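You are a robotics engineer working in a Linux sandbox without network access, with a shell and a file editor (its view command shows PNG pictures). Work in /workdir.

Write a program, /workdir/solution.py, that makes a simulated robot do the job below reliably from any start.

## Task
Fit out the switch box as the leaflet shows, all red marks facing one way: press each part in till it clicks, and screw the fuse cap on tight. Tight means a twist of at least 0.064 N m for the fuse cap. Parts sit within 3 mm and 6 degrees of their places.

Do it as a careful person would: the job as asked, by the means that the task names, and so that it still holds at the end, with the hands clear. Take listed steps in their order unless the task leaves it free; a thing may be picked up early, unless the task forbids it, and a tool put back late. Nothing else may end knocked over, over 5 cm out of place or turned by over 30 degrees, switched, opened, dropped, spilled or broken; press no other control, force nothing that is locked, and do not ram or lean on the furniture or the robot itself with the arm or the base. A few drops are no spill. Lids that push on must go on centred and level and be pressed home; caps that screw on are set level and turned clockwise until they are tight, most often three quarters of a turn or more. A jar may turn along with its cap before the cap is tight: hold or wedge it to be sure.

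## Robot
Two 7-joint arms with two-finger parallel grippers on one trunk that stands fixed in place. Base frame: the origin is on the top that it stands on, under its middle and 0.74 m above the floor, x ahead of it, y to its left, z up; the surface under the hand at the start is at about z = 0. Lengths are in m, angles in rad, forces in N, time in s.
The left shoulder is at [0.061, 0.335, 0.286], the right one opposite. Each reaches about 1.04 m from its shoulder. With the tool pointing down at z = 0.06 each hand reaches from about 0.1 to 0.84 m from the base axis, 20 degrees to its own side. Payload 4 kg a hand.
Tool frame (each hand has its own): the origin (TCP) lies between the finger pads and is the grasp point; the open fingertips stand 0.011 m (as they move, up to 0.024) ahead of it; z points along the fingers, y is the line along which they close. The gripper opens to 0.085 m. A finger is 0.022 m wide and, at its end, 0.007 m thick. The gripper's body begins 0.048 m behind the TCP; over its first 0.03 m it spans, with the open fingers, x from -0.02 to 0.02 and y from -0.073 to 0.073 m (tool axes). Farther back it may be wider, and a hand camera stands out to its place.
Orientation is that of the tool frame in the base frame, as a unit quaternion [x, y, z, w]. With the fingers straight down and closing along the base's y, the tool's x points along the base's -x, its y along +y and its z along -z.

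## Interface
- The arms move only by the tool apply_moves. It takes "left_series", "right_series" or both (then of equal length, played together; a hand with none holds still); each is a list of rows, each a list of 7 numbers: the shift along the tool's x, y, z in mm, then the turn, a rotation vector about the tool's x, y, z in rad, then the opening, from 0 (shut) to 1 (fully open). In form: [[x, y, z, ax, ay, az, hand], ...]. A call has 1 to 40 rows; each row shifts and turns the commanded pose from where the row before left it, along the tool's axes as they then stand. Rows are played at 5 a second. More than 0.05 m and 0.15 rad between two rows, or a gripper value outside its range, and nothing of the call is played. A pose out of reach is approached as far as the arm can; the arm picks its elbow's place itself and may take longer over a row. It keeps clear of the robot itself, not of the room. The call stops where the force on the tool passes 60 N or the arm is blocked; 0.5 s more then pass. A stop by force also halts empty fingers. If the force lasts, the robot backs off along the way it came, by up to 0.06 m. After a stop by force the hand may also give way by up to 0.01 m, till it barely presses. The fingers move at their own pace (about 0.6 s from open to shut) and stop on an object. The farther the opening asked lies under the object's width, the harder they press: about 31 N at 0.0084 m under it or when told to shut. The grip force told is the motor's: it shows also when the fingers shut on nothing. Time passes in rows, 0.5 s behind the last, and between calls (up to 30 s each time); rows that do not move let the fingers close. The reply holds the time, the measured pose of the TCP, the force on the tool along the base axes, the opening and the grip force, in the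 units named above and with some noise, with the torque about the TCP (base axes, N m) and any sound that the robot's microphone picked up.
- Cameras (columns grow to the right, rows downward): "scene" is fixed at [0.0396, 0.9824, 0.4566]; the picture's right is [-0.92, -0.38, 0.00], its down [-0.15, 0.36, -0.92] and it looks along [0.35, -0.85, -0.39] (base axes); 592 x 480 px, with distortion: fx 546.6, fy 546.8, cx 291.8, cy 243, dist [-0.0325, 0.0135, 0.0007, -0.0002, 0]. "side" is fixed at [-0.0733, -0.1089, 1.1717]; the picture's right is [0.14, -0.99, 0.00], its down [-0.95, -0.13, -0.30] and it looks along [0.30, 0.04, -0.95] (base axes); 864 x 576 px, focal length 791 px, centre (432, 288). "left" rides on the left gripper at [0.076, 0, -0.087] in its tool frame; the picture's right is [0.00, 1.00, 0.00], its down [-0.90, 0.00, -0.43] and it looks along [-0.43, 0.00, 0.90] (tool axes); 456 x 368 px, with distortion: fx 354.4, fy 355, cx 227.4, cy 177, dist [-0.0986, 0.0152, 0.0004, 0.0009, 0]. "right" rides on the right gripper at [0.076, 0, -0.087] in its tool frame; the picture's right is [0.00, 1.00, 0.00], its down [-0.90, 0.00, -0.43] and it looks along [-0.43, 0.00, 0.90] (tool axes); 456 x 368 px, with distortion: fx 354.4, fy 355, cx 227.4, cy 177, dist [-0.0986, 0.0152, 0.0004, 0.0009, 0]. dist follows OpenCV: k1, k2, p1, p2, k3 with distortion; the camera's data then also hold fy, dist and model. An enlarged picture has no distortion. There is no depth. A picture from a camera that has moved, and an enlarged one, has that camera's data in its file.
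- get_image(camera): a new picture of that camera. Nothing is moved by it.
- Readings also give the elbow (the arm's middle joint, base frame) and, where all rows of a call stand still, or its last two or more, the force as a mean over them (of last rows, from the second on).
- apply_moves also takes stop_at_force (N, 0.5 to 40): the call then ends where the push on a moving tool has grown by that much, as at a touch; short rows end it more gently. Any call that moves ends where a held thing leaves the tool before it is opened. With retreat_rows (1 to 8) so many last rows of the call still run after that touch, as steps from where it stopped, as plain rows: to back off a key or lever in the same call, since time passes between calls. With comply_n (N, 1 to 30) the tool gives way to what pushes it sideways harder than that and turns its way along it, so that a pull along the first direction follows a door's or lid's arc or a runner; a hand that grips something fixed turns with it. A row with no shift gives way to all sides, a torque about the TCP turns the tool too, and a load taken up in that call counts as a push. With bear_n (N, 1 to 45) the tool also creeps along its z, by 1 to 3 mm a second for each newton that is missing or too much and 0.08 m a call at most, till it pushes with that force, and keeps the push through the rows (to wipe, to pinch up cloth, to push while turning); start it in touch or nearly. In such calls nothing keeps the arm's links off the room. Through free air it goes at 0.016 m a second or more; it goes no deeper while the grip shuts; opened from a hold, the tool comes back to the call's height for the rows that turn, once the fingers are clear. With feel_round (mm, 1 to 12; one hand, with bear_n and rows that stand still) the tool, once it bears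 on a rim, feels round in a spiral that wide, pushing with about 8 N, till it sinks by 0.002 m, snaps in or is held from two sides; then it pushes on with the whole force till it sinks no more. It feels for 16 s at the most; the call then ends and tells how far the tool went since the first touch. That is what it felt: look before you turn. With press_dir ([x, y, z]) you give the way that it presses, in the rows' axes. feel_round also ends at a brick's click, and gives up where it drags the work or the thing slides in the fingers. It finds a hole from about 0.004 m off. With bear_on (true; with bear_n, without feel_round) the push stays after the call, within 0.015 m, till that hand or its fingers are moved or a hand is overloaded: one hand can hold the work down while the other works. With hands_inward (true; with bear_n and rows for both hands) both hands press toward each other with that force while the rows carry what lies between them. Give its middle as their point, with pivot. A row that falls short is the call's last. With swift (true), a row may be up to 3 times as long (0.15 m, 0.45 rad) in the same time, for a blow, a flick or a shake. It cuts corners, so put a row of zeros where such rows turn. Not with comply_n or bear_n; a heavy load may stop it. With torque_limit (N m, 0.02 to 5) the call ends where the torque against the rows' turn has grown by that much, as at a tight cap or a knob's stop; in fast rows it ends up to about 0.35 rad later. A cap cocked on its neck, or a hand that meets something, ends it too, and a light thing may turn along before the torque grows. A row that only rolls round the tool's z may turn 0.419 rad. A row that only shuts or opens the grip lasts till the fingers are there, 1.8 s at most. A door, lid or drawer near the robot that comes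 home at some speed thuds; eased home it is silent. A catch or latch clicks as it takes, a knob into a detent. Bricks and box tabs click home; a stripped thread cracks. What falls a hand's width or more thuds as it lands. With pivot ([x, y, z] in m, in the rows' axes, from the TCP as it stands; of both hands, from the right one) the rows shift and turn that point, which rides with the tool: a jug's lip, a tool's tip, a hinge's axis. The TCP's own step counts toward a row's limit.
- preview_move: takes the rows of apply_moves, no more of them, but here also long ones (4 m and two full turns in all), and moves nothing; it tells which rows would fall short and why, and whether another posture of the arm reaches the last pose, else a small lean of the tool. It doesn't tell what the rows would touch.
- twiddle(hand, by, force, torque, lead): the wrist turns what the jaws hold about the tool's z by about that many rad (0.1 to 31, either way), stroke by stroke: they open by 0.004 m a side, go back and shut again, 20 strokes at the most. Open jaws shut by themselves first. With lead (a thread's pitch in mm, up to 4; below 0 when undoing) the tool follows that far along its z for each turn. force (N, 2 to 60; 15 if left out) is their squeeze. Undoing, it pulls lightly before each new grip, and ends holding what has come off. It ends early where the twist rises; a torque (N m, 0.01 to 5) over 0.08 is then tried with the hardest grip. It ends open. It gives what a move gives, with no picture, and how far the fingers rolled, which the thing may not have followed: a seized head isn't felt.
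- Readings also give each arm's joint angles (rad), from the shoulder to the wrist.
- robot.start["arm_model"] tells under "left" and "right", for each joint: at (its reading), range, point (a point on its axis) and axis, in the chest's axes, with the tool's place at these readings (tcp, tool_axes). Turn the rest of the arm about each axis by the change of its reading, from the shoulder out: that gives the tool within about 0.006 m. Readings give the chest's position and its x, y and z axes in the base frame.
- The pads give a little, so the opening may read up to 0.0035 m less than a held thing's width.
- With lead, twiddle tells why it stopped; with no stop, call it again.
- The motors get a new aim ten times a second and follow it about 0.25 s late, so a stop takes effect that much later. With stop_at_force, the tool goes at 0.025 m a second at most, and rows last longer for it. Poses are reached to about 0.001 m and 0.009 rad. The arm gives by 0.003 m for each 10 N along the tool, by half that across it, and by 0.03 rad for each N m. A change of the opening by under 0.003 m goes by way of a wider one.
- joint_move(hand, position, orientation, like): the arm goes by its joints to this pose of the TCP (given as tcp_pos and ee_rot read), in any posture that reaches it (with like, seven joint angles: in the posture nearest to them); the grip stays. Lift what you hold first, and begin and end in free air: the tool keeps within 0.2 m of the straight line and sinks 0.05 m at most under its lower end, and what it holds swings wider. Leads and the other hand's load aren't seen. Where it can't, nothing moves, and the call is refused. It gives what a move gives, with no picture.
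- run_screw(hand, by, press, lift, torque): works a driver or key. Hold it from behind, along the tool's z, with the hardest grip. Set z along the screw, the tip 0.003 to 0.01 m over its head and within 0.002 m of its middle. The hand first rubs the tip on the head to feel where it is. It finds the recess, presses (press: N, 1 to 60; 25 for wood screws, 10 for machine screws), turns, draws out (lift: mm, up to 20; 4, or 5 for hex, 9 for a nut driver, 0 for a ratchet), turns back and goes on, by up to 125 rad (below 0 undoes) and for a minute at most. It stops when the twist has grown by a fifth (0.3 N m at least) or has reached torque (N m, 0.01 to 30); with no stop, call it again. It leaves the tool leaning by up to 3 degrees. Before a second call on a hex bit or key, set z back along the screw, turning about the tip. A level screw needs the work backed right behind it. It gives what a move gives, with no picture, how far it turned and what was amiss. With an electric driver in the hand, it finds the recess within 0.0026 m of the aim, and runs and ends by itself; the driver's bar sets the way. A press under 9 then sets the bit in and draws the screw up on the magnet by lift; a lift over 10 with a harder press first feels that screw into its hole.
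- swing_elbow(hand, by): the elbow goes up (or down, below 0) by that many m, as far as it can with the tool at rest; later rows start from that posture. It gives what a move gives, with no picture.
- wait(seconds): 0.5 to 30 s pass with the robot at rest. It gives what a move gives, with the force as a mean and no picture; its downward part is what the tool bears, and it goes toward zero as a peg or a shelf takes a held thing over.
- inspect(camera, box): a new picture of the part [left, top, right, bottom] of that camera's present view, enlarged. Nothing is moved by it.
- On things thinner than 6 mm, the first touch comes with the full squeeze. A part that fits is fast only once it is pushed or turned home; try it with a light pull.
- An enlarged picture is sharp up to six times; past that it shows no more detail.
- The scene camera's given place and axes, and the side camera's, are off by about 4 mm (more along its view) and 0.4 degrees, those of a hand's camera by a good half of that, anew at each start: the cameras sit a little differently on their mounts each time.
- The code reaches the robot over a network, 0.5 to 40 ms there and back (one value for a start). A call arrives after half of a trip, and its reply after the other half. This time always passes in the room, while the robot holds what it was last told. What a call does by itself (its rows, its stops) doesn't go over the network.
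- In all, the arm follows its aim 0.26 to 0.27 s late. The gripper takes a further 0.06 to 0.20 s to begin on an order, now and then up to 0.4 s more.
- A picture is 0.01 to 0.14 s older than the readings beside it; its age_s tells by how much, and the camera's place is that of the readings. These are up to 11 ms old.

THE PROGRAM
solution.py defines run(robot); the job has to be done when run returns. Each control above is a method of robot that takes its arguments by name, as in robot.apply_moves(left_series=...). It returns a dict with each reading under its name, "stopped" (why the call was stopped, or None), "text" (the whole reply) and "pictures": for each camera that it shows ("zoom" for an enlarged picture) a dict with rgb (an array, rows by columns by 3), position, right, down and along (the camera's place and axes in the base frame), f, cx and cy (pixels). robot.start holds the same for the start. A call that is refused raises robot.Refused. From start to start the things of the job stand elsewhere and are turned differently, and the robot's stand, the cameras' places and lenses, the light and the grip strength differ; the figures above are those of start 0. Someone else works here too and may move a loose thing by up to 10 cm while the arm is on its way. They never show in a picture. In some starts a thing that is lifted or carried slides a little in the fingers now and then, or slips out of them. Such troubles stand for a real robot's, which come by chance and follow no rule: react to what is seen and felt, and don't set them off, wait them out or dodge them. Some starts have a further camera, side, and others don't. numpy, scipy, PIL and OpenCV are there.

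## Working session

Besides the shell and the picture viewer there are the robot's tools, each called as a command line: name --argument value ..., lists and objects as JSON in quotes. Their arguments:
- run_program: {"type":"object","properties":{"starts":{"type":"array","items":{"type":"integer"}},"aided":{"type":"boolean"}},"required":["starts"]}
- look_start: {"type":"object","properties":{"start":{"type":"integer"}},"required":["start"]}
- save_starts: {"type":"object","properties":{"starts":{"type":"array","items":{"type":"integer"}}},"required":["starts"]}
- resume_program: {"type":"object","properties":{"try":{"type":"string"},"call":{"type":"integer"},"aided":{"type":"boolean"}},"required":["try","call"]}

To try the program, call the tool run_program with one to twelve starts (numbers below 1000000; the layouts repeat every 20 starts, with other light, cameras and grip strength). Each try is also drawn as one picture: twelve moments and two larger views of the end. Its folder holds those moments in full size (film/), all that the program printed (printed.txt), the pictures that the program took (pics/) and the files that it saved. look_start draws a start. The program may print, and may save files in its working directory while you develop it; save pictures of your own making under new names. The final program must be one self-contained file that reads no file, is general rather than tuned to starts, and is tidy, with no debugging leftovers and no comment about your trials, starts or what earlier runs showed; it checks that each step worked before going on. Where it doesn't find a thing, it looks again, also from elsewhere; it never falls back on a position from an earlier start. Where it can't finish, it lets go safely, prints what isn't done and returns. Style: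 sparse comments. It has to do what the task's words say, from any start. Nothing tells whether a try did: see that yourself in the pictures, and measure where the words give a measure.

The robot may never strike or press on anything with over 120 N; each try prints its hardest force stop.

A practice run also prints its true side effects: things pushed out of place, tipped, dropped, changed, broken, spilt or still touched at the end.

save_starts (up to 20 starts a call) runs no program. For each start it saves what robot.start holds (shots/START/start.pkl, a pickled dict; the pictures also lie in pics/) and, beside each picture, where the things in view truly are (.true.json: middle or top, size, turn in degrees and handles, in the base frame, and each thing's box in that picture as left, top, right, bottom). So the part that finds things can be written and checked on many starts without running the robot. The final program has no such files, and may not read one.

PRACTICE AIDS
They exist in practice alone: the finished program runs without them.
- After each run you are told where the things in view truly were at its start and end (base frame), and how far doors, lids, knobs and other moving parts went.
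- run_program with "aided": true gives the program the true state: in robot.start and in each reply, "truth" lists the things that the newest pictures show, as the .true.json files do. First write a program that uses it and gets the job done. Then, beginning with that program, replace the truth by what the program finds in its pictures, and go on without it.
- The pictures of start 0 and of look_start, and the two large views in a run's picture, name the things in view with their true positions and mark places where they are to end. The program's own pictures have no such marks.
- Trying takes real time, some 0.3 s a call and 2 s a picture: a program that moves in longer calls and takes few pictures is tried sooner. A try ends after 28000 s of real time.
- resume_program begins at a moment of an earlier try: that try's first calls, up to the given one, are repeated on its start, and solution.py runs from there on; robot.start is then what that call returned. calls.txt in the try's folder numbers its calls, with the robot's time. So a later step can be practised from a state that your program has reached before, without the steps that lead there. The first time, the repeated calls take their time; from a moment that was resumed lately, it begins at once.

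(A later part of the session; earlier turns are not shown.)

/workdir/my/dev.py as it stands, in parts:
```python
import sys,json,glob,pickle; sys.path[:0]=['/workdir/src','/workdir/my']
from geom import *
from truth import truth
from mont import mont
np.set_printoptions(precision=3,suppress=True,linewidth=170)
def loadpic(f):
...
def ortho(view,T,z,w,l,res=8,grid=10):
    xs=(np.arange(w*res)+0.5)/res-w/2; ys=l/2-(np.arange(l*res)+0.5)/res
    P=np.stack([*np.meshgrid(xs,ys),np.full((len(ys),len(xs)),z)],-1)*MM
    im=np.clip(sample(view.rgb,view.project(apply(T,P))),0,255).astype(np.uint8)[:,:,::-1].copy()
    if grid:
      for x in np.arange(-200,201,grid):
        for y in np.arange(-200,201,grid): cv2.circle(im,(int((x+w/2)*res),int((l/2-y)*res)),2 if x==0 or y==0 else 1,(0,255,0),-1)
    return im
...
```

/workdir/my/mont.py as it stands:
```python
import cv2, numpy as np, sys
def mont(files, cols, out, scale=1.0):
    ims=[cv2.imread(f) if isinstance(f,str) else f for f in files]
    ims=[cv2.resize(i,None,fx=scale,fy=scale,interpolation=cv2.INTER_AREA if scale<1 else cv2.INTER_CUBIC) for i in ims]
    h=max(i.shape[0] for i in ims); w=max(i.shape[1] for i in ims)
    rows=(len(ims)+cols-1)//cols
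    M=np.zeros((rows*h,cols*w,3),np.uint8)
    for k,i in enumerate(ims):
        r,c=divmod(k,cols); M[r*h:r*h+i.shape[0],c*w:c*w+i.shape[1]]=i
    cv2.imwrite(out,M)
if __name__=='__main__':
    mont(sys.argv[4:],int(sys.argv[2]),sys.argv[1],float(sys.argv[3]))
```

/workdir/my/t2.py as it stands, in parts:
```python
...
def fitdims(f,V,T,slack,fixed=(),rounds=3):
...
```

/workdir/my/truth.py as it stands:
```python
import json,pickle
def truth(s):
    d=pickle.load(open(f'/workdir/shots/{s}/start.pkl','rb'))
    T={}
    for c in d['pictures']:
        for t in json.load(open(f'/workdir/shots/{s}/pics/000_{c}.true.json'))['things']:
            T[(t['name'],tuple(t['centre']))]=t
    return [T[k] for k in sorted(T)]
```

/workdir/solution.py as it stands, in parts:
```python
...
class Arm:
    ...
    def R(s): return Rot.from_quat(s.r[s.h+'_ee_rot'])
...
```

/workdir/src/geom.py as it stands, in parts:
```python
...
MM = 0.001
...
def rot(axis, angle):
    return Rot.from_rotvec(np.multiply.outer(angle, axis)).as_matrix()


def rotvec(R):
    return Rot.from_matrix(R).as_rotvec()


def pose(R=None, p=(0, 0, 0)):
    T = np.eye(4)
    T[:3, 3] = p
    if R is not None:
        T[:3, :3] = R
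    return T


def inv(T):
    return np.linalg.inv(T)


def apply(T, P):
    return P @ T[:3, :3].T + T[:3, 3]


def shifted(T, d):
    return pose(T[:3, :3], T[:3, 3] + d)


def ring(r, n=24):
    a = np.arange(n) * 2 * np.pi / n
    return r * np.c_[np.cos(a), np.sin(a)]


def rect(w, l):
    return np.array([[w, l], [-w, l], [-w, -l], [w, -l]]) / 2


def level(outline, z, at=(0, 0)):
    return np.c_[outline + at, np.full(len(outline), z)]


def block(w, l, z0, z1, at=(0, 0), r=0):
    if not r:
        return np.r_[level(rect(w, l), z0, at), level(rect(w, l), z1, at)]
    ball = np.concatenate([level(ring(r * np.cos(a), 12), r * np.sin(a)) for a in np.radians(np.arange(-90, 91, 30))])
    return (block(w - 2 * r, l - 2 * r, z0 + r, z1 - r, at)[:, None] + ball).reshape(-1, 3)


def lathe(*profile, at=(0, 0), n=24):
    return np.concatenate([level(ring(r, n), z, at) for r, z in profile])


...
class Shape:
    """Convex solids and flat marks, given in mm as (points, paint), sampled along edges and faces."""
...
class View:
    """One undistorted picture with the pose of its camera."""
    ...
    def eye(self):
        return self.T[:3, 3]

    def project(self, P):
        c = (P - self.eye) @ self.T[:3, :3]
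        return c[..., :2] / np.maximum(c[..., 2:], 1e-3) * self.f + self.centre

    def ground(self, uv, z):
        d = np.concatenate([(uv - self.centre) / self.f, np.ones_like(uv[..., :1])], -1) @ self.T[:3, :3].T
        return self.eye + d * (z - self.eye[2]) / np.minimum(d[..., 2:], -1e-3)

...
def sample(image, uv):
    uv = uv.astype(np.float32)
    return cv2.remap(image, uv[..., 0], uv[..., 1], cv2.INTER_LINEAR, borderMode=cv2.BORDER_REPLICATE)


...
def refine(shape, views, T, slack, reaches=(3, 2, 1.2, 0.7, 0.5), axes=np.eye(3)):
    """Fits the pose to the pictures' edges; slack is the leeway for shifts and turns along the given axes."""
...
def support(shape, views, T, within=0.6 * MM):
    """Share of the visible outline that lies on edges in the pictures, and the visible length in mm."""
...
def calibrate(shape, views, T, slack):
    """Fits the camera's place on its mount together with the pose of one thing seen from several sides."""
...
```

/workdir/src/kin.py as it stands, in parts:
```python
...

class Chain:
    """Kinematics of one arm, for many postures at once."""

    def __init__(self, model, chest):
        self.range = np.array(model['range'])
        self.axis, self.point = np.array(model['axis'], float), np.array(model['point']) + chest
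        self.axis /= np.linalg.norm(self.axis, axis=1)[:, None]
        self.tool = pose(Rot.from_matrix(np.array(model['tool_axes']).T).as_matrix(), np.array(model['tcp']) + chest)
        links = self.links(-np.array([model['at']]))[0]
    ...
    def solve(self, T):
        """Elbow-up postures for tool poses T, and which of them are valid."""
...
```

View /workdir/my/m1.png

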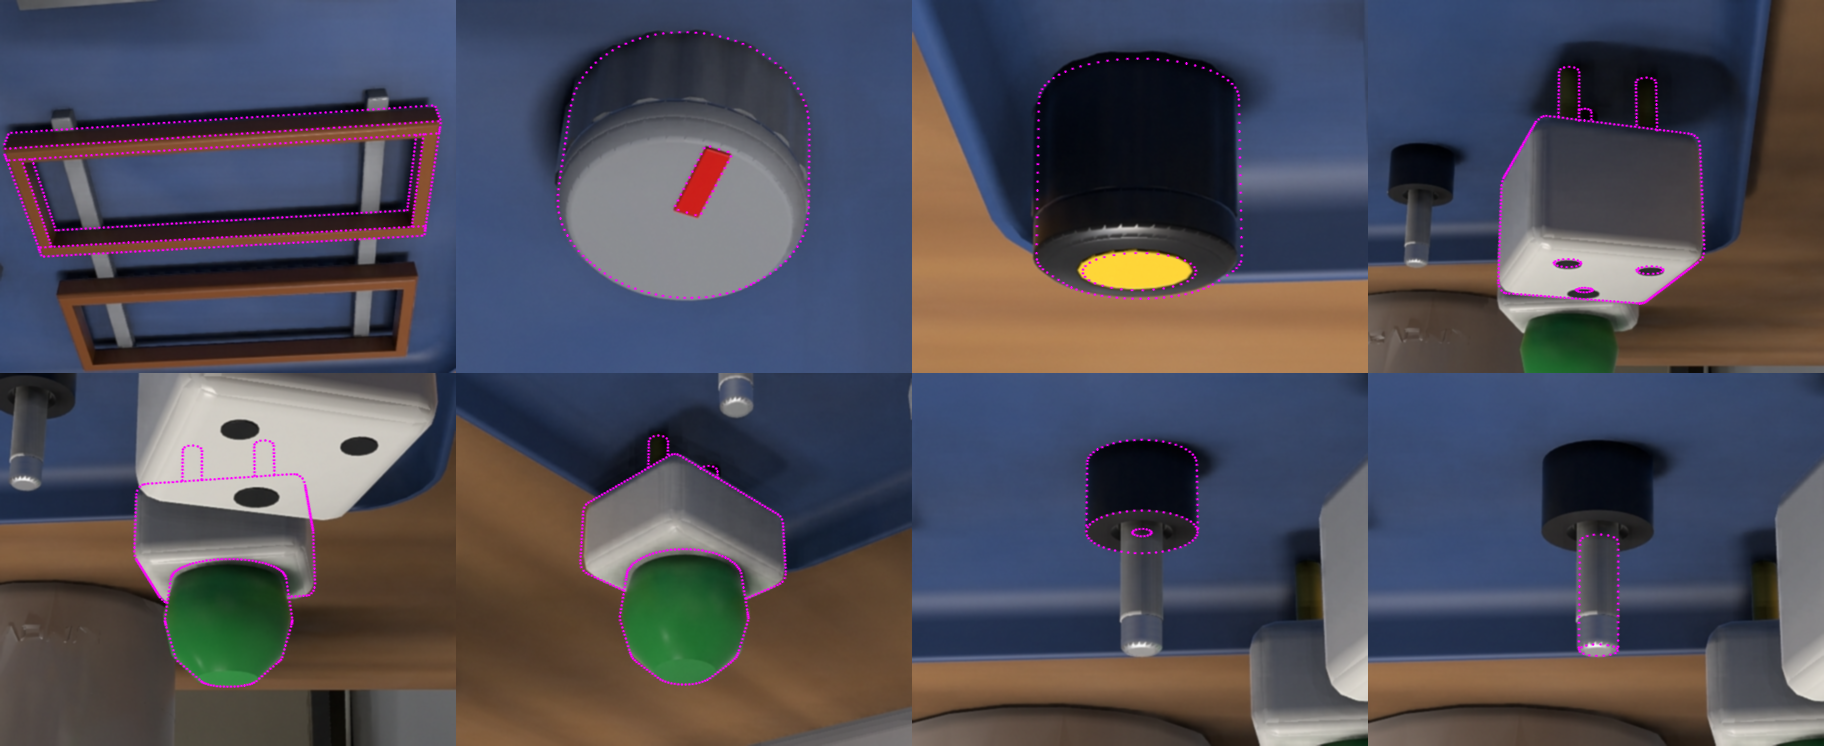

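```bash
cd /workdir
python3 - <<'E'
s=open('src/kin.py').read()
open('src/kin.py','w').write('from geom import *\n\n\n'+s[s.index('class Chain'):])
E
cat > src/parts.py <<'E'
from geom import *

SLOT_X, SLOT_Y = (-62.5, -37.5, 0, 50), (42.5, -42.5)
THREE_PINS, TWO_PINS = ((3.9, (0, 11.1)), (2.9, (9.55, -11.1)), (2.9, (-9.55, -11.1))), ((2.9, (9.55, 0)), (2.9, (-9.55, 0)))


def module(width, paint):
    return [(block(width, 45, 18.2, 30), paint), (block(width - 4.4, 40, 0, 18.2), 'black')]


def holes(pattern, z):
    return [(level(ring(r, 16), z, at), 'hole') for r, at in pattern]


def pins(pattern, z):
    return [(lathe((r - 0.4, 0), (r - 0.4, z), at=at, n=12), 'pin') for r, at in pattern]


def switch(width):
    rocker, mark = block(width - 5, 36, 30, 31), level(rect(10, 6), 0, (0, 12))
    rocker[4:, 2], mark[:, 2] = 32.6 + 0.075 * rocker[4:, 1], 32.7 + 0.075 * mark[:, 1]
    return Shape(module(width, 'white') + [(rocker, 'white')], [(mark, 'red')])


def dial():
    dots = [(1, (-17 * np.sin(a), -17 * np.cos(a))) for a in np.radians([-120, -60, 0, 60, 120])]
    return Shape(module(49.2, 'white') + [(lathe((3, 30), (3, 41)), 'steel')],
                 holes(dots, 30) + [(level(ring(1.8, 12), 30, (0, 20)), 'red')])


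SHAPES = {
    'box': Shape([(block(199, 159, 0, 42), 'slate'), (block(14, 15, 14, 28, (0, 87)), 'black')],
                 [(level(rect(46.3 if x >= 0 else 21.3, 41), 42, (x, y)), 'black') for x in SLOT_X for y in SLOT_Y], 2.5),
    'pilot lamp': Shape(module(24.2, 'white') + [(block(15.7, 29.8, 30, 33), 'red')]),
    'narrow switch': switch(24.2),
    'wide switch': switch(49.2),
    'three-pin socket': Shape(module(49.3, 'cream'), holes(THREE_PINS, 30)),
    'two-pin socket': Shape(module(49.3, 'grey'), holes(TWO_PINS, 30)),
    'fan regulator': dial(),
    'fuse holder': Shape(module(24.0, 'black') + [(lathe((6.7, 30), (6.7, 36)), 'brass')], holes([(4.4, (0, 0))], 36)),
    'frame': Shape([(block(163, 5.7, 0, 10, (0, y)), 'brown') for y in (-26.7, 26.7)]
                   + [(block(5.7, 54, 0, 9.8, (x, 0)), 'brown') for x in (-78.65, 78.65)], step=2),
    'fuse': Shape([(lathe((3.05, 0), (3.05, 31.7), n=16), 'steel')]),
    'knob': Shape([(lathe((14.9, 0), (14.9, 15.3), (13.7, 16.5), n=32), 'grey')], [(level(rect(3.2, 11), 16.9, (0, 7)), 'red')]),
    'fuse cap': Shape([(lathe((11, 0), (11, 18.5), (9, 20), n=32), 'black')], [(level(ring(6.1, 16), 20), 'yellow')]),
    'adaptor': Shape([(block(39.8, 41.8, 16.5, 48, r=2.6), 'white')] + pins(THREE_PINS, 16.5), holes(THREE_PINS, 48)),
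    'night lamp': Shape([(block(40, 33.8, 16, 36, r=2.6), 'white'), (lathe((14, 36), (15.2, 47), (12.6, 55.6), (6.6, 61)), 'green')]
                        + pins(TWO_PINS, 16)),
    'fuse stand': Shape([(lathe((9.1, 0), (9.1, 12.2)), 'black')]),
}
E
cat > my/explib2.py <<'E'
import pickle,time
np.set_printoptions(precision=2,suppress=True,linewidth=170)
DOWN=np.diag([-1.,1,-1])
def tip(g): return np.sqrt(0.05715**2-(g/2-0.0049)**2)-0.0325
class Arm:
    def __init__(s,robot,h):
        s.robot,s.h,s.r=robot,h,robot.start
        s.chain=Chain(pickle.load(open('/workdir/shots/0/start.pkl','rb'))['arm_model'][h] if 'arm_model' not in robot.start else robot.start['arm_model'][h],np.array([0,0,0.2859]))
        s.cmd=s.T; s.gap=s.r[h+'_finger_gap']; s.mount=np.eye(4)
        p=pickle.load(open('/workdir/shots/0/start.pkl','rb')) if h not in robot.start['pictures'] else robot.start
        s.cam=inv(pose(Rot.from_quat(p[h+'_ee_rot']).as_matrix(),p[h+'_tcp_pos']))@View(p['pictures'][h]).given
    @property
    def T(s): return pose(Rot.from_quat(s.r[s.h+'_ee_rot']).as_matrix(),s.r[s.h+'_tcp_pos'])
    @property
    def q(s): return np.array(s.r[s.h+'_joint angles'])
    def rows(s,rows,**k):
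        s.r=s.robot.apply_moves(**{s.h+'_series':[[float(v) for v in r]+[float(np.clip(s.gap/0.085,0,1))] for r in rows]},**k)
        for r in rows: s.cmd=s.cmd@pose(Rot.from_rotvec(r[3:]).as_matrix(),np.array(r[:3])*MM)
        if s.r['stopped'] or 'bear_n' in k: s.cmd=s.T
        return s.r
    def line(s,T,step=0.04,**k):
        D=inv(s.cmd)@T; rv=rotvec(D[:3,:3]); n=int(max(np.linalg.norm(D[:3,3])/step,np.linalg.norm(rv)/0.14))+1
        return s.rows([[*(Rot.from_rotvec(-rv*i/n).apply(D[:3,3])/n/MM),*(rv/n)] for i in range(n)],**k)
    def grip(s,g): s.gap=g; return s.rows([[0]*6])
    def go(s,T):
        q,ok=s.chain.solve(T[None]); assert ok[0],T
        d=(q[0,6]-s.q[6])*s.chain.sign[6]
        if abs(d)>0.8:
            n=int(abs(d)/0.4)+1; s.rows([[0,0,0,0,0,d/n]]*n)
        s.r=s.robot.joint_move(hand=s.h,position=T[:3,3].tolist(),orientation=Rot.from_matrix(T[:3,:3]).as_quat().tolist(),like=q[0].tolist()); s.cmd=T
    def look(s,P,pad=0.008):
        c=apply(inv(s.T@s.cam@s.mount),P); x=c[:,:2]/c[:,2:]; x*=1-0.0986*(x**2).sum(1,keepdims=True)
        uv=x*354.4+[227.4,177]; w=pad/c[:,2].mean()*354
        b=np.clip(np.r_[uv.min(0)-w,uv.max(0)+w],0,[456,368,456,368])
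        return View(s.robot.inspect(camera=s.h,box=[int(round(v)) for v in b])['pictures']['zoom'],s.mount)
    def aim(s,p,R,dist): return pose(R,np.array(p)-R@(s.cam[:3,3]+s.cam[:3,2]*dist))
    def say(s,tag):
        t=s.r['text'].split('\n'); keep=[l for l in t if not l.startswith(('left_','right_','chest','t:')) and 'joints allow' not in l]
        print(tag,'t',s.r['t'],'p',s.T[:3,3]*1000,'F',s.r[s.h+'_contact_force'],'Tq',s.r[s.h+'_ft_torque'],'gap',s.r[s.h+'_finger_gap'],s.r[s.h+'_grasp_force'],'|',' / '.join(keep))
def tp(robot,name,k=0):
    t=[t for t in robot.start['truth'] if t['name'].startswith(name)][k]
    return pose(rot(Z,np.radians(t['yaw'])),[*t['centre'][:2],t['foot_top_z'][0]])
def show(T): return (T[:3,3]*1000).round(2), np.degrees([np.arctan2(T[1,0],T[0,0]),T[0,2],T[1,2]]).round(2)
FLAT=[.01,.01,3e-4,1e-4,1e-4,.1]
def calib(A,B,yaws):
    V=[]
    for y in yaws:
        A.go(A.aim(apply(B,[0,0,0.04]*np.ones(3)),rot(Z,y)@DOWN,0.30)); V.append(A.look(apply(B,SHAPES['box'].corners),0.0))
    B,A.mount=calibrate(SHAPES['box'],V,B,[.01,.01,3e-4,1e-4,1e-4,.1])
    print('mount',A.mount[:3,3]*1000,np.degrees(rotvec(A.mount[:3,:3])),show(B),[show(refine(SHAPES['box'],[v],B,FLAT))[0] for v in V])
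    return B
def feasible(A,Ts): return A.chain.solve(np.array(Ts))[1].all()
E
cat > my/exp4.py <<'E'
def fit_module(robot,A,B,name,tname,k,slot,err=(0,0),mode=0):
    S=SHAPES[name]; P=tp(robot,tname,k); goal=B@pose(None,[slot[0]*MM,slot[1]*MM,0.024])
    up=pose(None,[0,0,-0.07])
    for a in (0,np.pi):
        G=pose(rot(Z,a)@DOWN,[0,0,0.0205+tip(0.045)])
        if feasible(A,[P@G,goal@G,P@G@up,goal@G@up]): break
    else: print('cannot',name); return
    A.gap=0.065; A.go(P@G@up); 
    v=A.look(apply(P,S.corners)); P=refine(S,[v],P,[.01,.01,.003,.01,.01,.1]); print(name,show(P),support(S,[v],P))
    A.line(P@G@pose(None,[0,0,-0.015])); A.line(P@G,stop_at_force=5); A.grip(0); A.say('grip')
    A.line(shifted(P@G,[0,0,0.1])); A.say('lifted')
    A.go(shifted(goal@G,[0,0,0.06])); A.line(shifted(goal@G,[0,0,0.03]))
    H=A.T@inv(G); v=A.look(apply(H,S.corners)); H=refine(S,[v],H,[.003,.003,.003,.05,.05,.05]); G2=inv(H)@v.given@inv(A.cam)
    print('in hand',show(G@inv(G2)),support(S,[v],H))
    goal=shifted(goal,[*err,0])
    A.line(shifted(goal@G2,[0,0,0.022])); A.say('over'); print('goal z',(goal@G2)[2,3])
    if mode==0:
        for i in range(13):
            A.line(shifted(A.cmd,[0,0,-0.002 if i else -0.004])); A.say('step')
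            if A.r[A.h+'_contact_force'][2]>30: break
    else:
        A.line(shifted(goal@G2,[0,0,-0.002]),stop_at_force=4); A.say('touch')
        if mode==1: A.rows([[0]*6]*3,bear_n=20,feel_round=3); A.say('feel')
        if mode==2: A.rows([[0]*6]*10,bear_n=20); A.say('bear')
    A.grip(0.06); A.say('open'); A.line(shifted(A.cmd,[0,0,0.07]))
    v=A.look(apply(goal,S.corners),0.02); H=refine(S,[v],goal,[.003,.003,.003,.05,.05,.05]); print('seated',show(inv(B)@H),support(S,[v],H))
def run(robot):
    A=Arm(robot,'left'); R=Arm(robot,'right')
    R.go(pose(rot(Z,0.5)@DOWN,[0.32,-0.4,0.35]))
    B=calib(A,tp(robot,'switch box')@pose(None,[0,-0.008,0]),(0,1.9,-2.2))
    pics=[]
    for yaw,gaps in ((1.95,(0.085,0.055,0.0)),(0.38,(0.0,))):
        A.go(pose(rot(Z,yaw)@DOWN,[0.33,0.3,0.2]))
        for g in gaps:
            A.grip(g); sc=View(robot.start['pictures']['scene'])
            for c,w in (([0,0,-0.03],50),([0,0,-0.16],110)):
                if w>50 and g: continue
                u=sc.project(apply(A.T,np.array(c,float))); pics.append((A.T,g,robot.inspect(camera='scene',box=[int(max(0,v)) for v in (*(u-w),*(u+w))])['pictures']['zoom']))
    pickle.dump(pics,open('grip.pkl','wb'))
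    for g in (0,0.045):
        A.grip(g); A.go(pose(DOWN,[0.24,0.1,0.08])); A.line(pose(DOWN,[0.24,0.1,0.035])); A.line(pose(DOWN,[0.24,0.1,0.01]),step=0.002,stop_at_force=2); A.say('table'); A.line(pose(DOWN,[0.24,0.1,0.15]))
    fit_module(robot,A,B,'three-pin socket','three-pin socket',0,(0,42.5))
    fit_module(robot,A,B,'narrow switch','narrow',0,(-37.5,42.5),(0.002,0.001),1)
    fit_module(robot,A,B,'fan regulator','fan',0,(50,42.5),(0.0,0.0),2)
E
cat > my/mk.sh <<'E'
cd /workdir; cat "$@" | grep -v '^from \(geom\|kin\|parts\) import' > solution.py
E
bash my/mk.sh src/geom.py src/kin.py src/parts.py my/explib2.py my/exp4.py
```

```text
(no output)
```

run_program --starts '[0]' --aided true

```text
start 0: the program ran to its end; ended at 149 s after 95 calls; force stops 0; side effects: none; picture: runs/008_start0/film.png
truly, at the start (base frame, m): cartridge fuse middle [0.272, -0.378, 0.02], turned -89.0 degrees; switch box middle [0.361, -0.03, 0.021], turned -92.0 degrees; pilot lamp module middle [0.623, 0.242, 0.017], turned 92.0 degrees; narrow switch module middle [0.43, 0.408, 0.021], turned 12.0 degrees; three-pin socket module middle [0.401, 0.334, 0.019], turned 92.0 degrees; fan regulator module middle [0.306, 0.366, 0.025], turned -153.0 degrees; fuse holder module middle [0.491, 0.362, 0.022], turned -151.0 degrees; narrow switch module middle [0.257, 0.23, 0.021], turned -179.0 degrees; two-pin socket module middle [0.307, 0.522, 0.015], turned -49.0 degrees; wide switch module middle [0.196, -0.036, 0.017], turned -30.0 degrees; trim frame middle [0.38, -0.271, 0.016], turned -89.0 degrees; trim frame middle [0.465, -0.27, 0.016], turned -89.0 degrees; regulator knob middle [0.425, -0.544, 0.009], turned 38.0 degrees; fuse cap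 middle [0.298, -0.439, 0.014], turned -72.0 degrees; three-pin adaptor middle [0.153, 0.09, 0.024], turned -30.0 degrees; plug-in night lamp middle [0.224, -0.288, 0.026], turned -93.0 degrees
truly, at the end (base frame, m): cartridge fuse middle [0.272, -0.378, 0.02], turned -89.0 degrees; switch box middle [0.42, -0.02, 0.021], turned -97.0 degrees; pilot lamp module middle [0.623, 0.242, 0.017], turned 92.0 degrees; narrow switch module middle [0.398, 0.015, 0.059], turned -89.0 degrees; three-pin socket module middle [0.398, -0.033, 0.057], turned -92.0 degrees; fan regulator module middle [0.394, -0.084, 0.063], turned -92.0 degrees; fuse holder module middle [0.491, 0.362, 0.022], turned -151.0 degrees; narrow switch module middle [0.257, 0.23, 0.021], turned -179.0 degrees; two-pin socket module middle [0.307, 0.522, 0.015], turned -49.0 degrees; wide switch module middle [0.196, -0.036, 0.017], turned -30.0 degrees; trim frame middle [0.38, -0.271, 0.016], turned -89.0 degrees; trim frame middle [0.465, -0.27, 0.016], turned -89.0 degrees; regulator knob middle [0.425, -0.544, 0.009], turned 38.0 degrees; fuse cap middle [0.298, -0.439, 0.014], turned -72.0 degrees; three-pin adaptor middle [0.153, 0.09, 0.024], turned -30.0 degrees; plug-in night lamp middle [0.224, -0.288, 0.026], turned -93.0 degrees
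0.35])) (np.float64(0.33206621477627835), np.float64(336.3023379334959))
narrow switch (array([429.92, 407.86,   2.08]), array([12.29,  0.28,  0.02])) (np.float64(0.9627296957151287), np.float64(411.23305643933406))
grip t 94.9 p [431.3 408.   44.6] F [-0.3, -0.7, 0.9] Tq [-0.01, 0.0, 0.01] gap 0.0453 30.9 | 
lifted t 96.0 p [430.1 407.6 145.8] F [0.7, 1.4, 1.0] Tq [0.01, -0.01, 0.01] gap 0.0453 30.8 | 
in hand (array([-1.96,  0.62, -0.69]), array([-0.26,  0.46, -0.44])) (np.float64(0.851180191370112), np.float64(400.9242916240704))
over t 103.2 p [397.9   4.2  88.5] F [0.1, -0.5, -0.1] Tq [-0.02, 0.01, -0.02] gap 0.0453 31.0 | 
goal z 0.06707809573434165
touch t 104.4 p [398.4   3.9  82.7] F [-1.1, 0.0, 0.3] Tq [0.03, -0.02, 0.0] gap 0.0453 31.1 | stopped in row 1 (left hand): the force on the tool changed by as much as was asked; the commanded pose now lies on the row's line, as far along as the tool got
feel t 121.5 p [398.6   0.5  82.3] F [1.5, 0.9, 7.1] Tq [0.07, -0.12, 0.0] gap 0.0448 30.4 | the left tool went since the first touch: [0.0004, -0.0035, -0.0001]
open t 123.1 p [398.2   0.6  82.3] F [-0.6, -0.8, -0.3] Tq [-0.02, -0.01, -0.04] gap 0.0599 0.1 | 
seated (array([-39.35,  45.98,  24.82]), array([-0.38,  0.36,  0.45])) (np.float64(0.48902591768888587), np.float64(412.2721733058555))
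fan regulator (array([306.59, 365.86,   3.07]), array([-152.67,    0.18,    0.06])) (np.float64(0.9127258999175945), np.float64(353.97792559078533))
grip t 133.3 p [308.5 366.2  44.8] F [1.1, 0.9, 0.5] Tq [-0.02, 0.03, -0.02] gap 0.0449 30.7 | 
lifted t 134.5 p [308.6 366.1 145.7] F [0.1, 0.1, -0.4] Tq [-0.03, 0.0, -0.05] gap 0.0449 31.2 | 
in hand (array([ 0.04, -0.2 ,  1.14]), array([-0.04, -0.47, -0.28])) (np.float64(0.7771493316556161), np.float64(355.67850635293405))
over t 142.6 p [393.3 -81.3  86.1] F [-0.1, 0.2, 0.0] Tq [0.02, 0.04, -0.02] gap 0.0449 30.9 | 
goal z 0.06523262334114027
touch t 143.6 p [393.1 -81.5  83.3] F [0.3, 0.5, 0.3] Tq [-0.03, 0.01, -0.02] gap 0.0449 30.6 | stopped in row 1 (left hand): the force on the tool changed by as much as was asked; the commanded pose now lies on the row's line, as far along as the tool got
bear t 146.1 p [394.1 -82.4  82.9] F [-3.1, 5.8, 18.6] Tq [-0.04, 0.18, -0.06] gap 0.0449 30.5 | 
open t 147.6 p [394.  -82.5  82.8] F [1.0, -0.6, 0.6] Tq [0.05, 0.04, 0.01] gap 0.0598 0.1 | 
seated (array([48.41, 44.09, 25.54]), array([ 1.9 , -0.13, -0.02])) (np.float64(0.15151426558465655), np.float64(353.97149134987774))
```

```bash
cd /workdir; head -28 runs/008_start0/printed.txt | cut -c1-250; ls runs/008_start0/film
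```

```text
mount [-0.35 -3.16 -1.33] [-0.38  0.13  0.07] (array([353.02, -29.93,   0.  ]), array([-92.21,   0.  ,  -0.  ])) [array([353.05, -29.89,  -0.18]), array([353.37, -30.03,   0.27]), array([353.03, -29.95,   0.08])]
table t 47.3 p [240.  101.1  24.1] F [-0.5, 0.5, 0.2] Tq [0.03, 0.02, 0.03] gap 0.0001 25.0 | stopped in row 8 (left hand): the force on the tool changed by as much as was asked; the commanded pose now lies on the row's line, as far along as the tool
table t 53.7 p [239.8 100.3  31.9] F [0.5, 0.2, 0.5] Tq [0.02, -0.02, -0.02] gap 0.0455 0.1 | stopped in row 4 (left hand): the force on the tool changed by as much as was asked; the commanded pose now lies on the row's line, as far along as the tool
three-pin socket (array([400.46, 333.03,   3.85]), array([92.19, -0.01, -0.13])) (np.float64(1.0), np.float64(336.67833750283074))
grip t 61.5 p [399.5 331.6  46.6] F [0.6, -0.4, -0.4] Tq [0.0, -0.01, 0.02] gap 0.0447 30.4 | 
lifted t 62.6 p [402.4 332.1 147.3] F [0.0, 0.7, -0.1] Tq [0.01, -0.03, -0.02] gap 0.0447 30.9 | 
in hand (array([ 1.01, -0.11, -0.15]), array([-0.06, -0.39, -0.36])) (np.float64(0.9995108752428783), np.float64(333.63082512092103))
over t 73.0 p [396.4 -31.   88.7] F [0.5, -0.1, -1.0] Tq [0.0, -0.02, -0.03] gap 0.0447 30.7 | 
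goal z 0.06652862637094814
step t 73.8 p [396.4 -30.9  85.2] F [0.8, -0.3, 0.3] Tq [-0.01, -0.03, 0.04] gap 0.0447 30.8 | 
step t 74.5 p [396.7 -31.2  84.8] F [-0.7, 0.2, 3.0] Tq [-0.05, -0.03, 0.03] gap 0.0447 30.7 | 
step t 75.3 p [396.6 -31.2  84.7] F [-0.4, 0.5, 5.2] Tq [-0.04, -0.03, -0.01] gap 0.0447 31.2 | 
step t 76.0 p [396.7 -31.2  84.7] F [-1.4, 1.3, 11.2] Tq [0.01, 0.08, -0.03] gap 0.0447 30.7 | 
step t 76.8 p [396.7 -31.3  84.7] F [-1.9, 3.7, 13.8] Tq [0.07, 0.09, -0.01] gap 0.0447 30.4 | 
step t 77.5 p [396.8 -31.4  84.7] F [-2.7, 4.3, 18.5] Tq [0.1, 0.07, -0.02] gap 0.0447 30.9 | 
step t 78.2 p [396.9 -31.4  84.5] F [-3.1, 4.9, 21.3] Tq [0.11, 0.15, -0.03] gap 0.0447 31.0 | 
step t 79.0 p [397.1 -31.6  84.5] F [-3.6, 5.7, 25.9] Tq [0.13, 0.15, -0.04] gap 0.0447 30.9 | 
step t 79.7 p [397.2 -31.8  84.3] F [-4.2, 5.8, 28.3] Tq [0.08, 0.1, -0.02] gap 0.0447 30.6 | 
step t 80.4 p [397.5 -32.7  82.8] F [-5.2, 5.1, 29.2] Tq [0.13, 0.07, -0.04] gap 0.0447 30.5 | 
step t 81.2 p [397.9 -33.4  79.8] F [-3.4, 3.5, 27.0] Tq [0.06, 0.12, -0.02] gap 0.0447 31.1 | 
step t 81.9 p [397.9 -33.8  78.2] F [-2.4, 2.5, 26.9] Tq [0.04, 0.1, -0.05] gap 0.0447 30.1 | 
step t 82.7 p [398.4 -33.7  75.3] F [-2.8, 1.8, 26.3] Tq [0.01, 0.07, 0.0] gap 0.0447 29.8 | 
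open t 84.1 p [398.4 -33.5  75.4] F [0.7, -0.1, 1.0] Tq [0.01, -0.01, 0.03] gap 0.0603 0.1 | 
seated (array([ 1.24, 42.79, 24.78]), array([-0.12, -0.79,  0.35])) (np.float64(0.33206621477627835), np.float64(336.3023379334959))
narrow switch (array([429.92, 407.86,   2.08]), array([12.29,  0.28,  0.02])) (np.float64(0.9627296957151287), np.float64(411.23305643933406))
grip t 94.9 p [431.3 408.   44.6] F [-0.3, -0.7, 0.9] Tq [-0.01, 0.0, 0.01] gap 0.0453 30.9 | 
lifted t 96.0 p [430.1 407.6 145.8] F [0.7, 1.4, 1.0] Tq [0.01, -0.01, 0.01] gap 0.0453 30.8 | 
in hand (array([-1.96,  0.62, -0.69]), array([-0.26,  0.46, -0.44])) (np.float64(0.851180191370112), np.float64(400.9242916240704))
00_0s.png
01_18s.png
02_32s.png
03_37s.png
04_50s.png
05_66s.png
06_77s.png
07_88s.png
08_102s.png
09_122s.png
10_137s.png
11_149s.png
```

View /workdir/runs/008_start0/film.png

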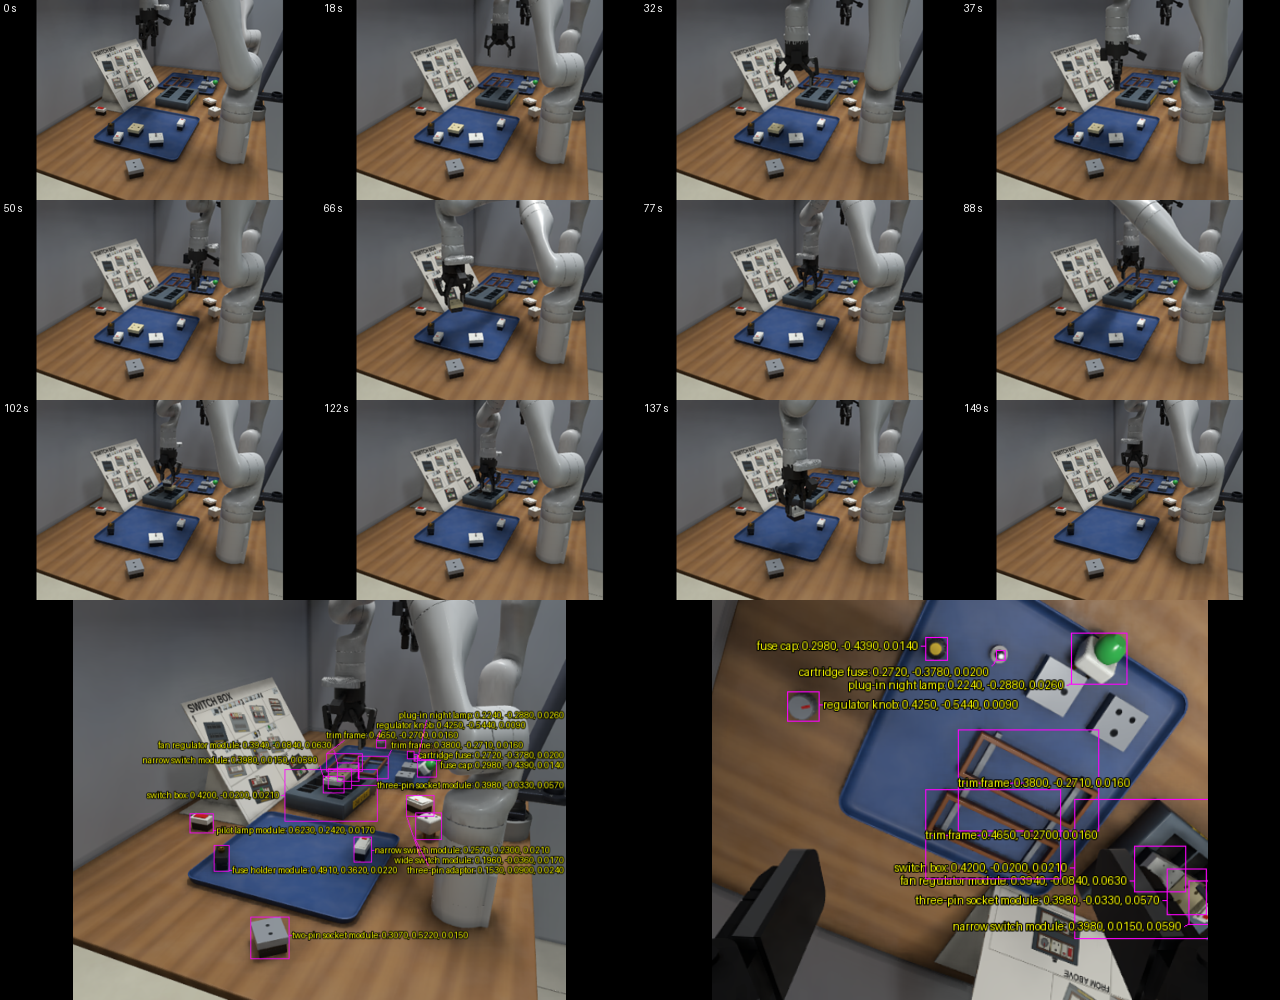

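```bash
cd /workdir/my; cat > t4.py <<'E'
from dev import *
P=pickle.load(open('/workdir/runs/008_start0/grip.pkl','rb'))
ims=[]
for k,(T,g,p) in enumerate(P):
    v=View(p); side=k>=4; big=p['f']<2000
    F=T@(pose(np.c_[X,-Z,Y]) if side else pose(np.c_[Y,-Z,-X]))@pose(None,[0,0.16 if big else 0.03,0])
    ims.append(ortho(v,F,0,*((280,300,2) if big else (150,150,4)),grid=20 if big else 10))
    print(k,g,p['f'])
mont(ims,3,'m1.png')
E
python3 t4.py
```

```text
0 0.085 2633.0
1 0.055 2633.0
2 0.0 2633.0
3 0.0 1300.4
4 0.0 2633.0
5 0.0 1300.4
```

View /workdir/my/m1.png

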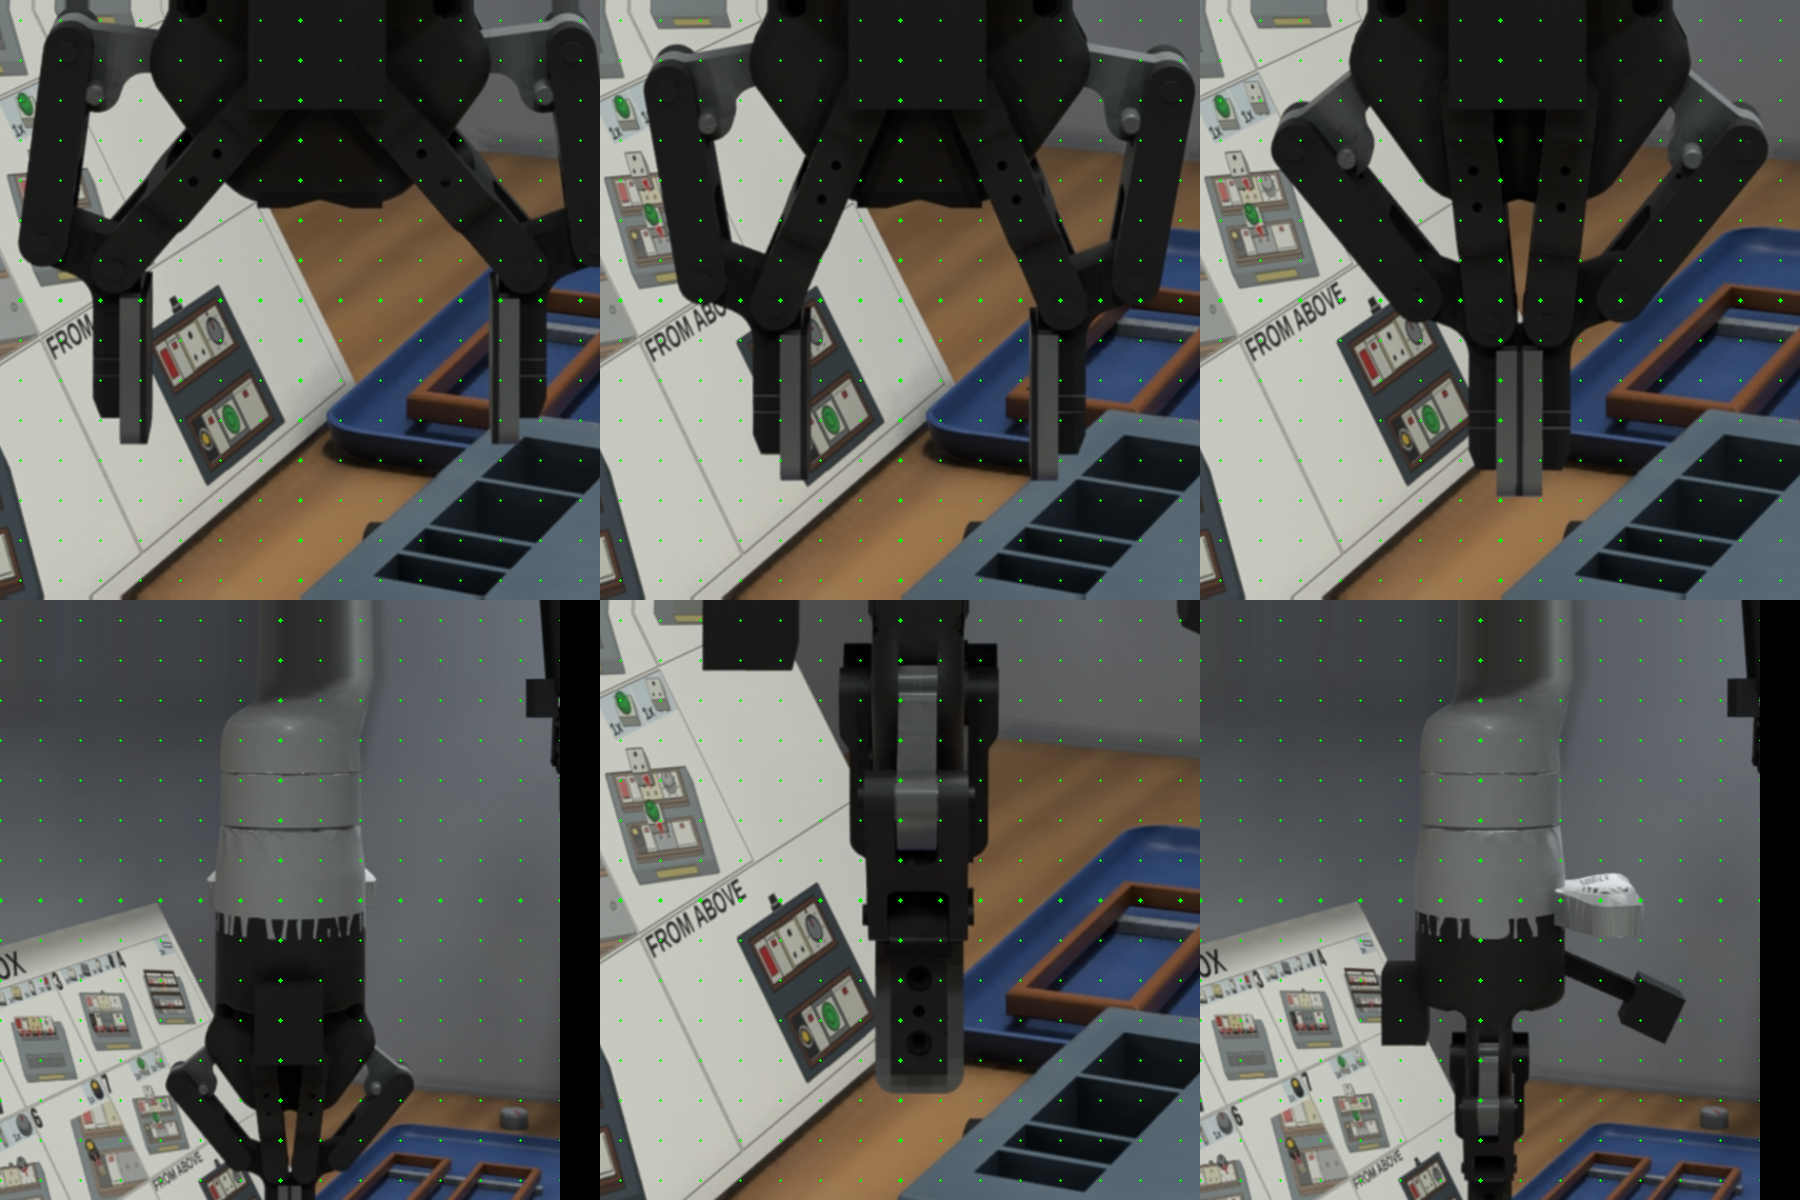

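```bash
cd /workdir/my
cat > t5.py <<'E'
from dev import *
d=pickle.load(open('/workdir/shots/1/start.pkl','rb')); v=View(d['pictures']['side'])
c=v.ground(np.array([577.,313]),0); print('corner',c)
for uv in ([447.,121],[406,118]):
    r=v.ground(np.array(uv),-1); dd=np.r_[(np.array(uv)-v.centre)/v.f,1]@v.T[:3,:3].T; print(v.eye+dd*(c[1]-v.eye[1])/dd[1])
ims=[]
for s in (0,2,7,11,12,18,4,16):
    d=pickle.load(open(f'/workdir/shots/{s}/start.pkl','rb'))
    p=d['pictures']['scene']; K=np.array([[p['f'],0,p['cx']],[0,p['fy'],p['cy']],[0,0,1]]); p['rgb']=cv2.undistort(p['rgb'],K,p['dist'])
    p=d['pictures']['side'] if d['pictures']['side']['position'][2]>1.04 else p
    v=View(p); F=pose(rot(Z,-np.pi/2),[0.3,0,0])
    xs=(np.arange(460)+.5)/0.22-1045; ys=500-(np.arange(240)+.5)/0.22
    P=np.stack([*np.meshgrid(xs,ys),np.zeros((240,460))],-1)*MM
    im=np.clip(sample(v.rgb,v.project(apply(F,P))),0,255).astype(np.uint8)[:,:,::-1].copy()
    for y in np.arange(-10,11): cv2.line(im,(int(230+y*22),0),(int(230+y*22),240 if y%5==0 else 10),(0,255,0),1)
    for x in (0,.7): cv2.line(im,(0,int((.8-x)*220)),(460,int((.8-x)*220)),(0,255,0),1)
    cv2.putText(im,str(s),(5,230),0,0.6,(0,255,255),2); ims.append(im)
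mont(ims,4,'m1.png')
E
python3 t5.py
```

```text
corner [-0.06  -0.508  0.   ]
[ 0.528 -0.508  0.766]
[ 0.726 -0.508  0.782]
```

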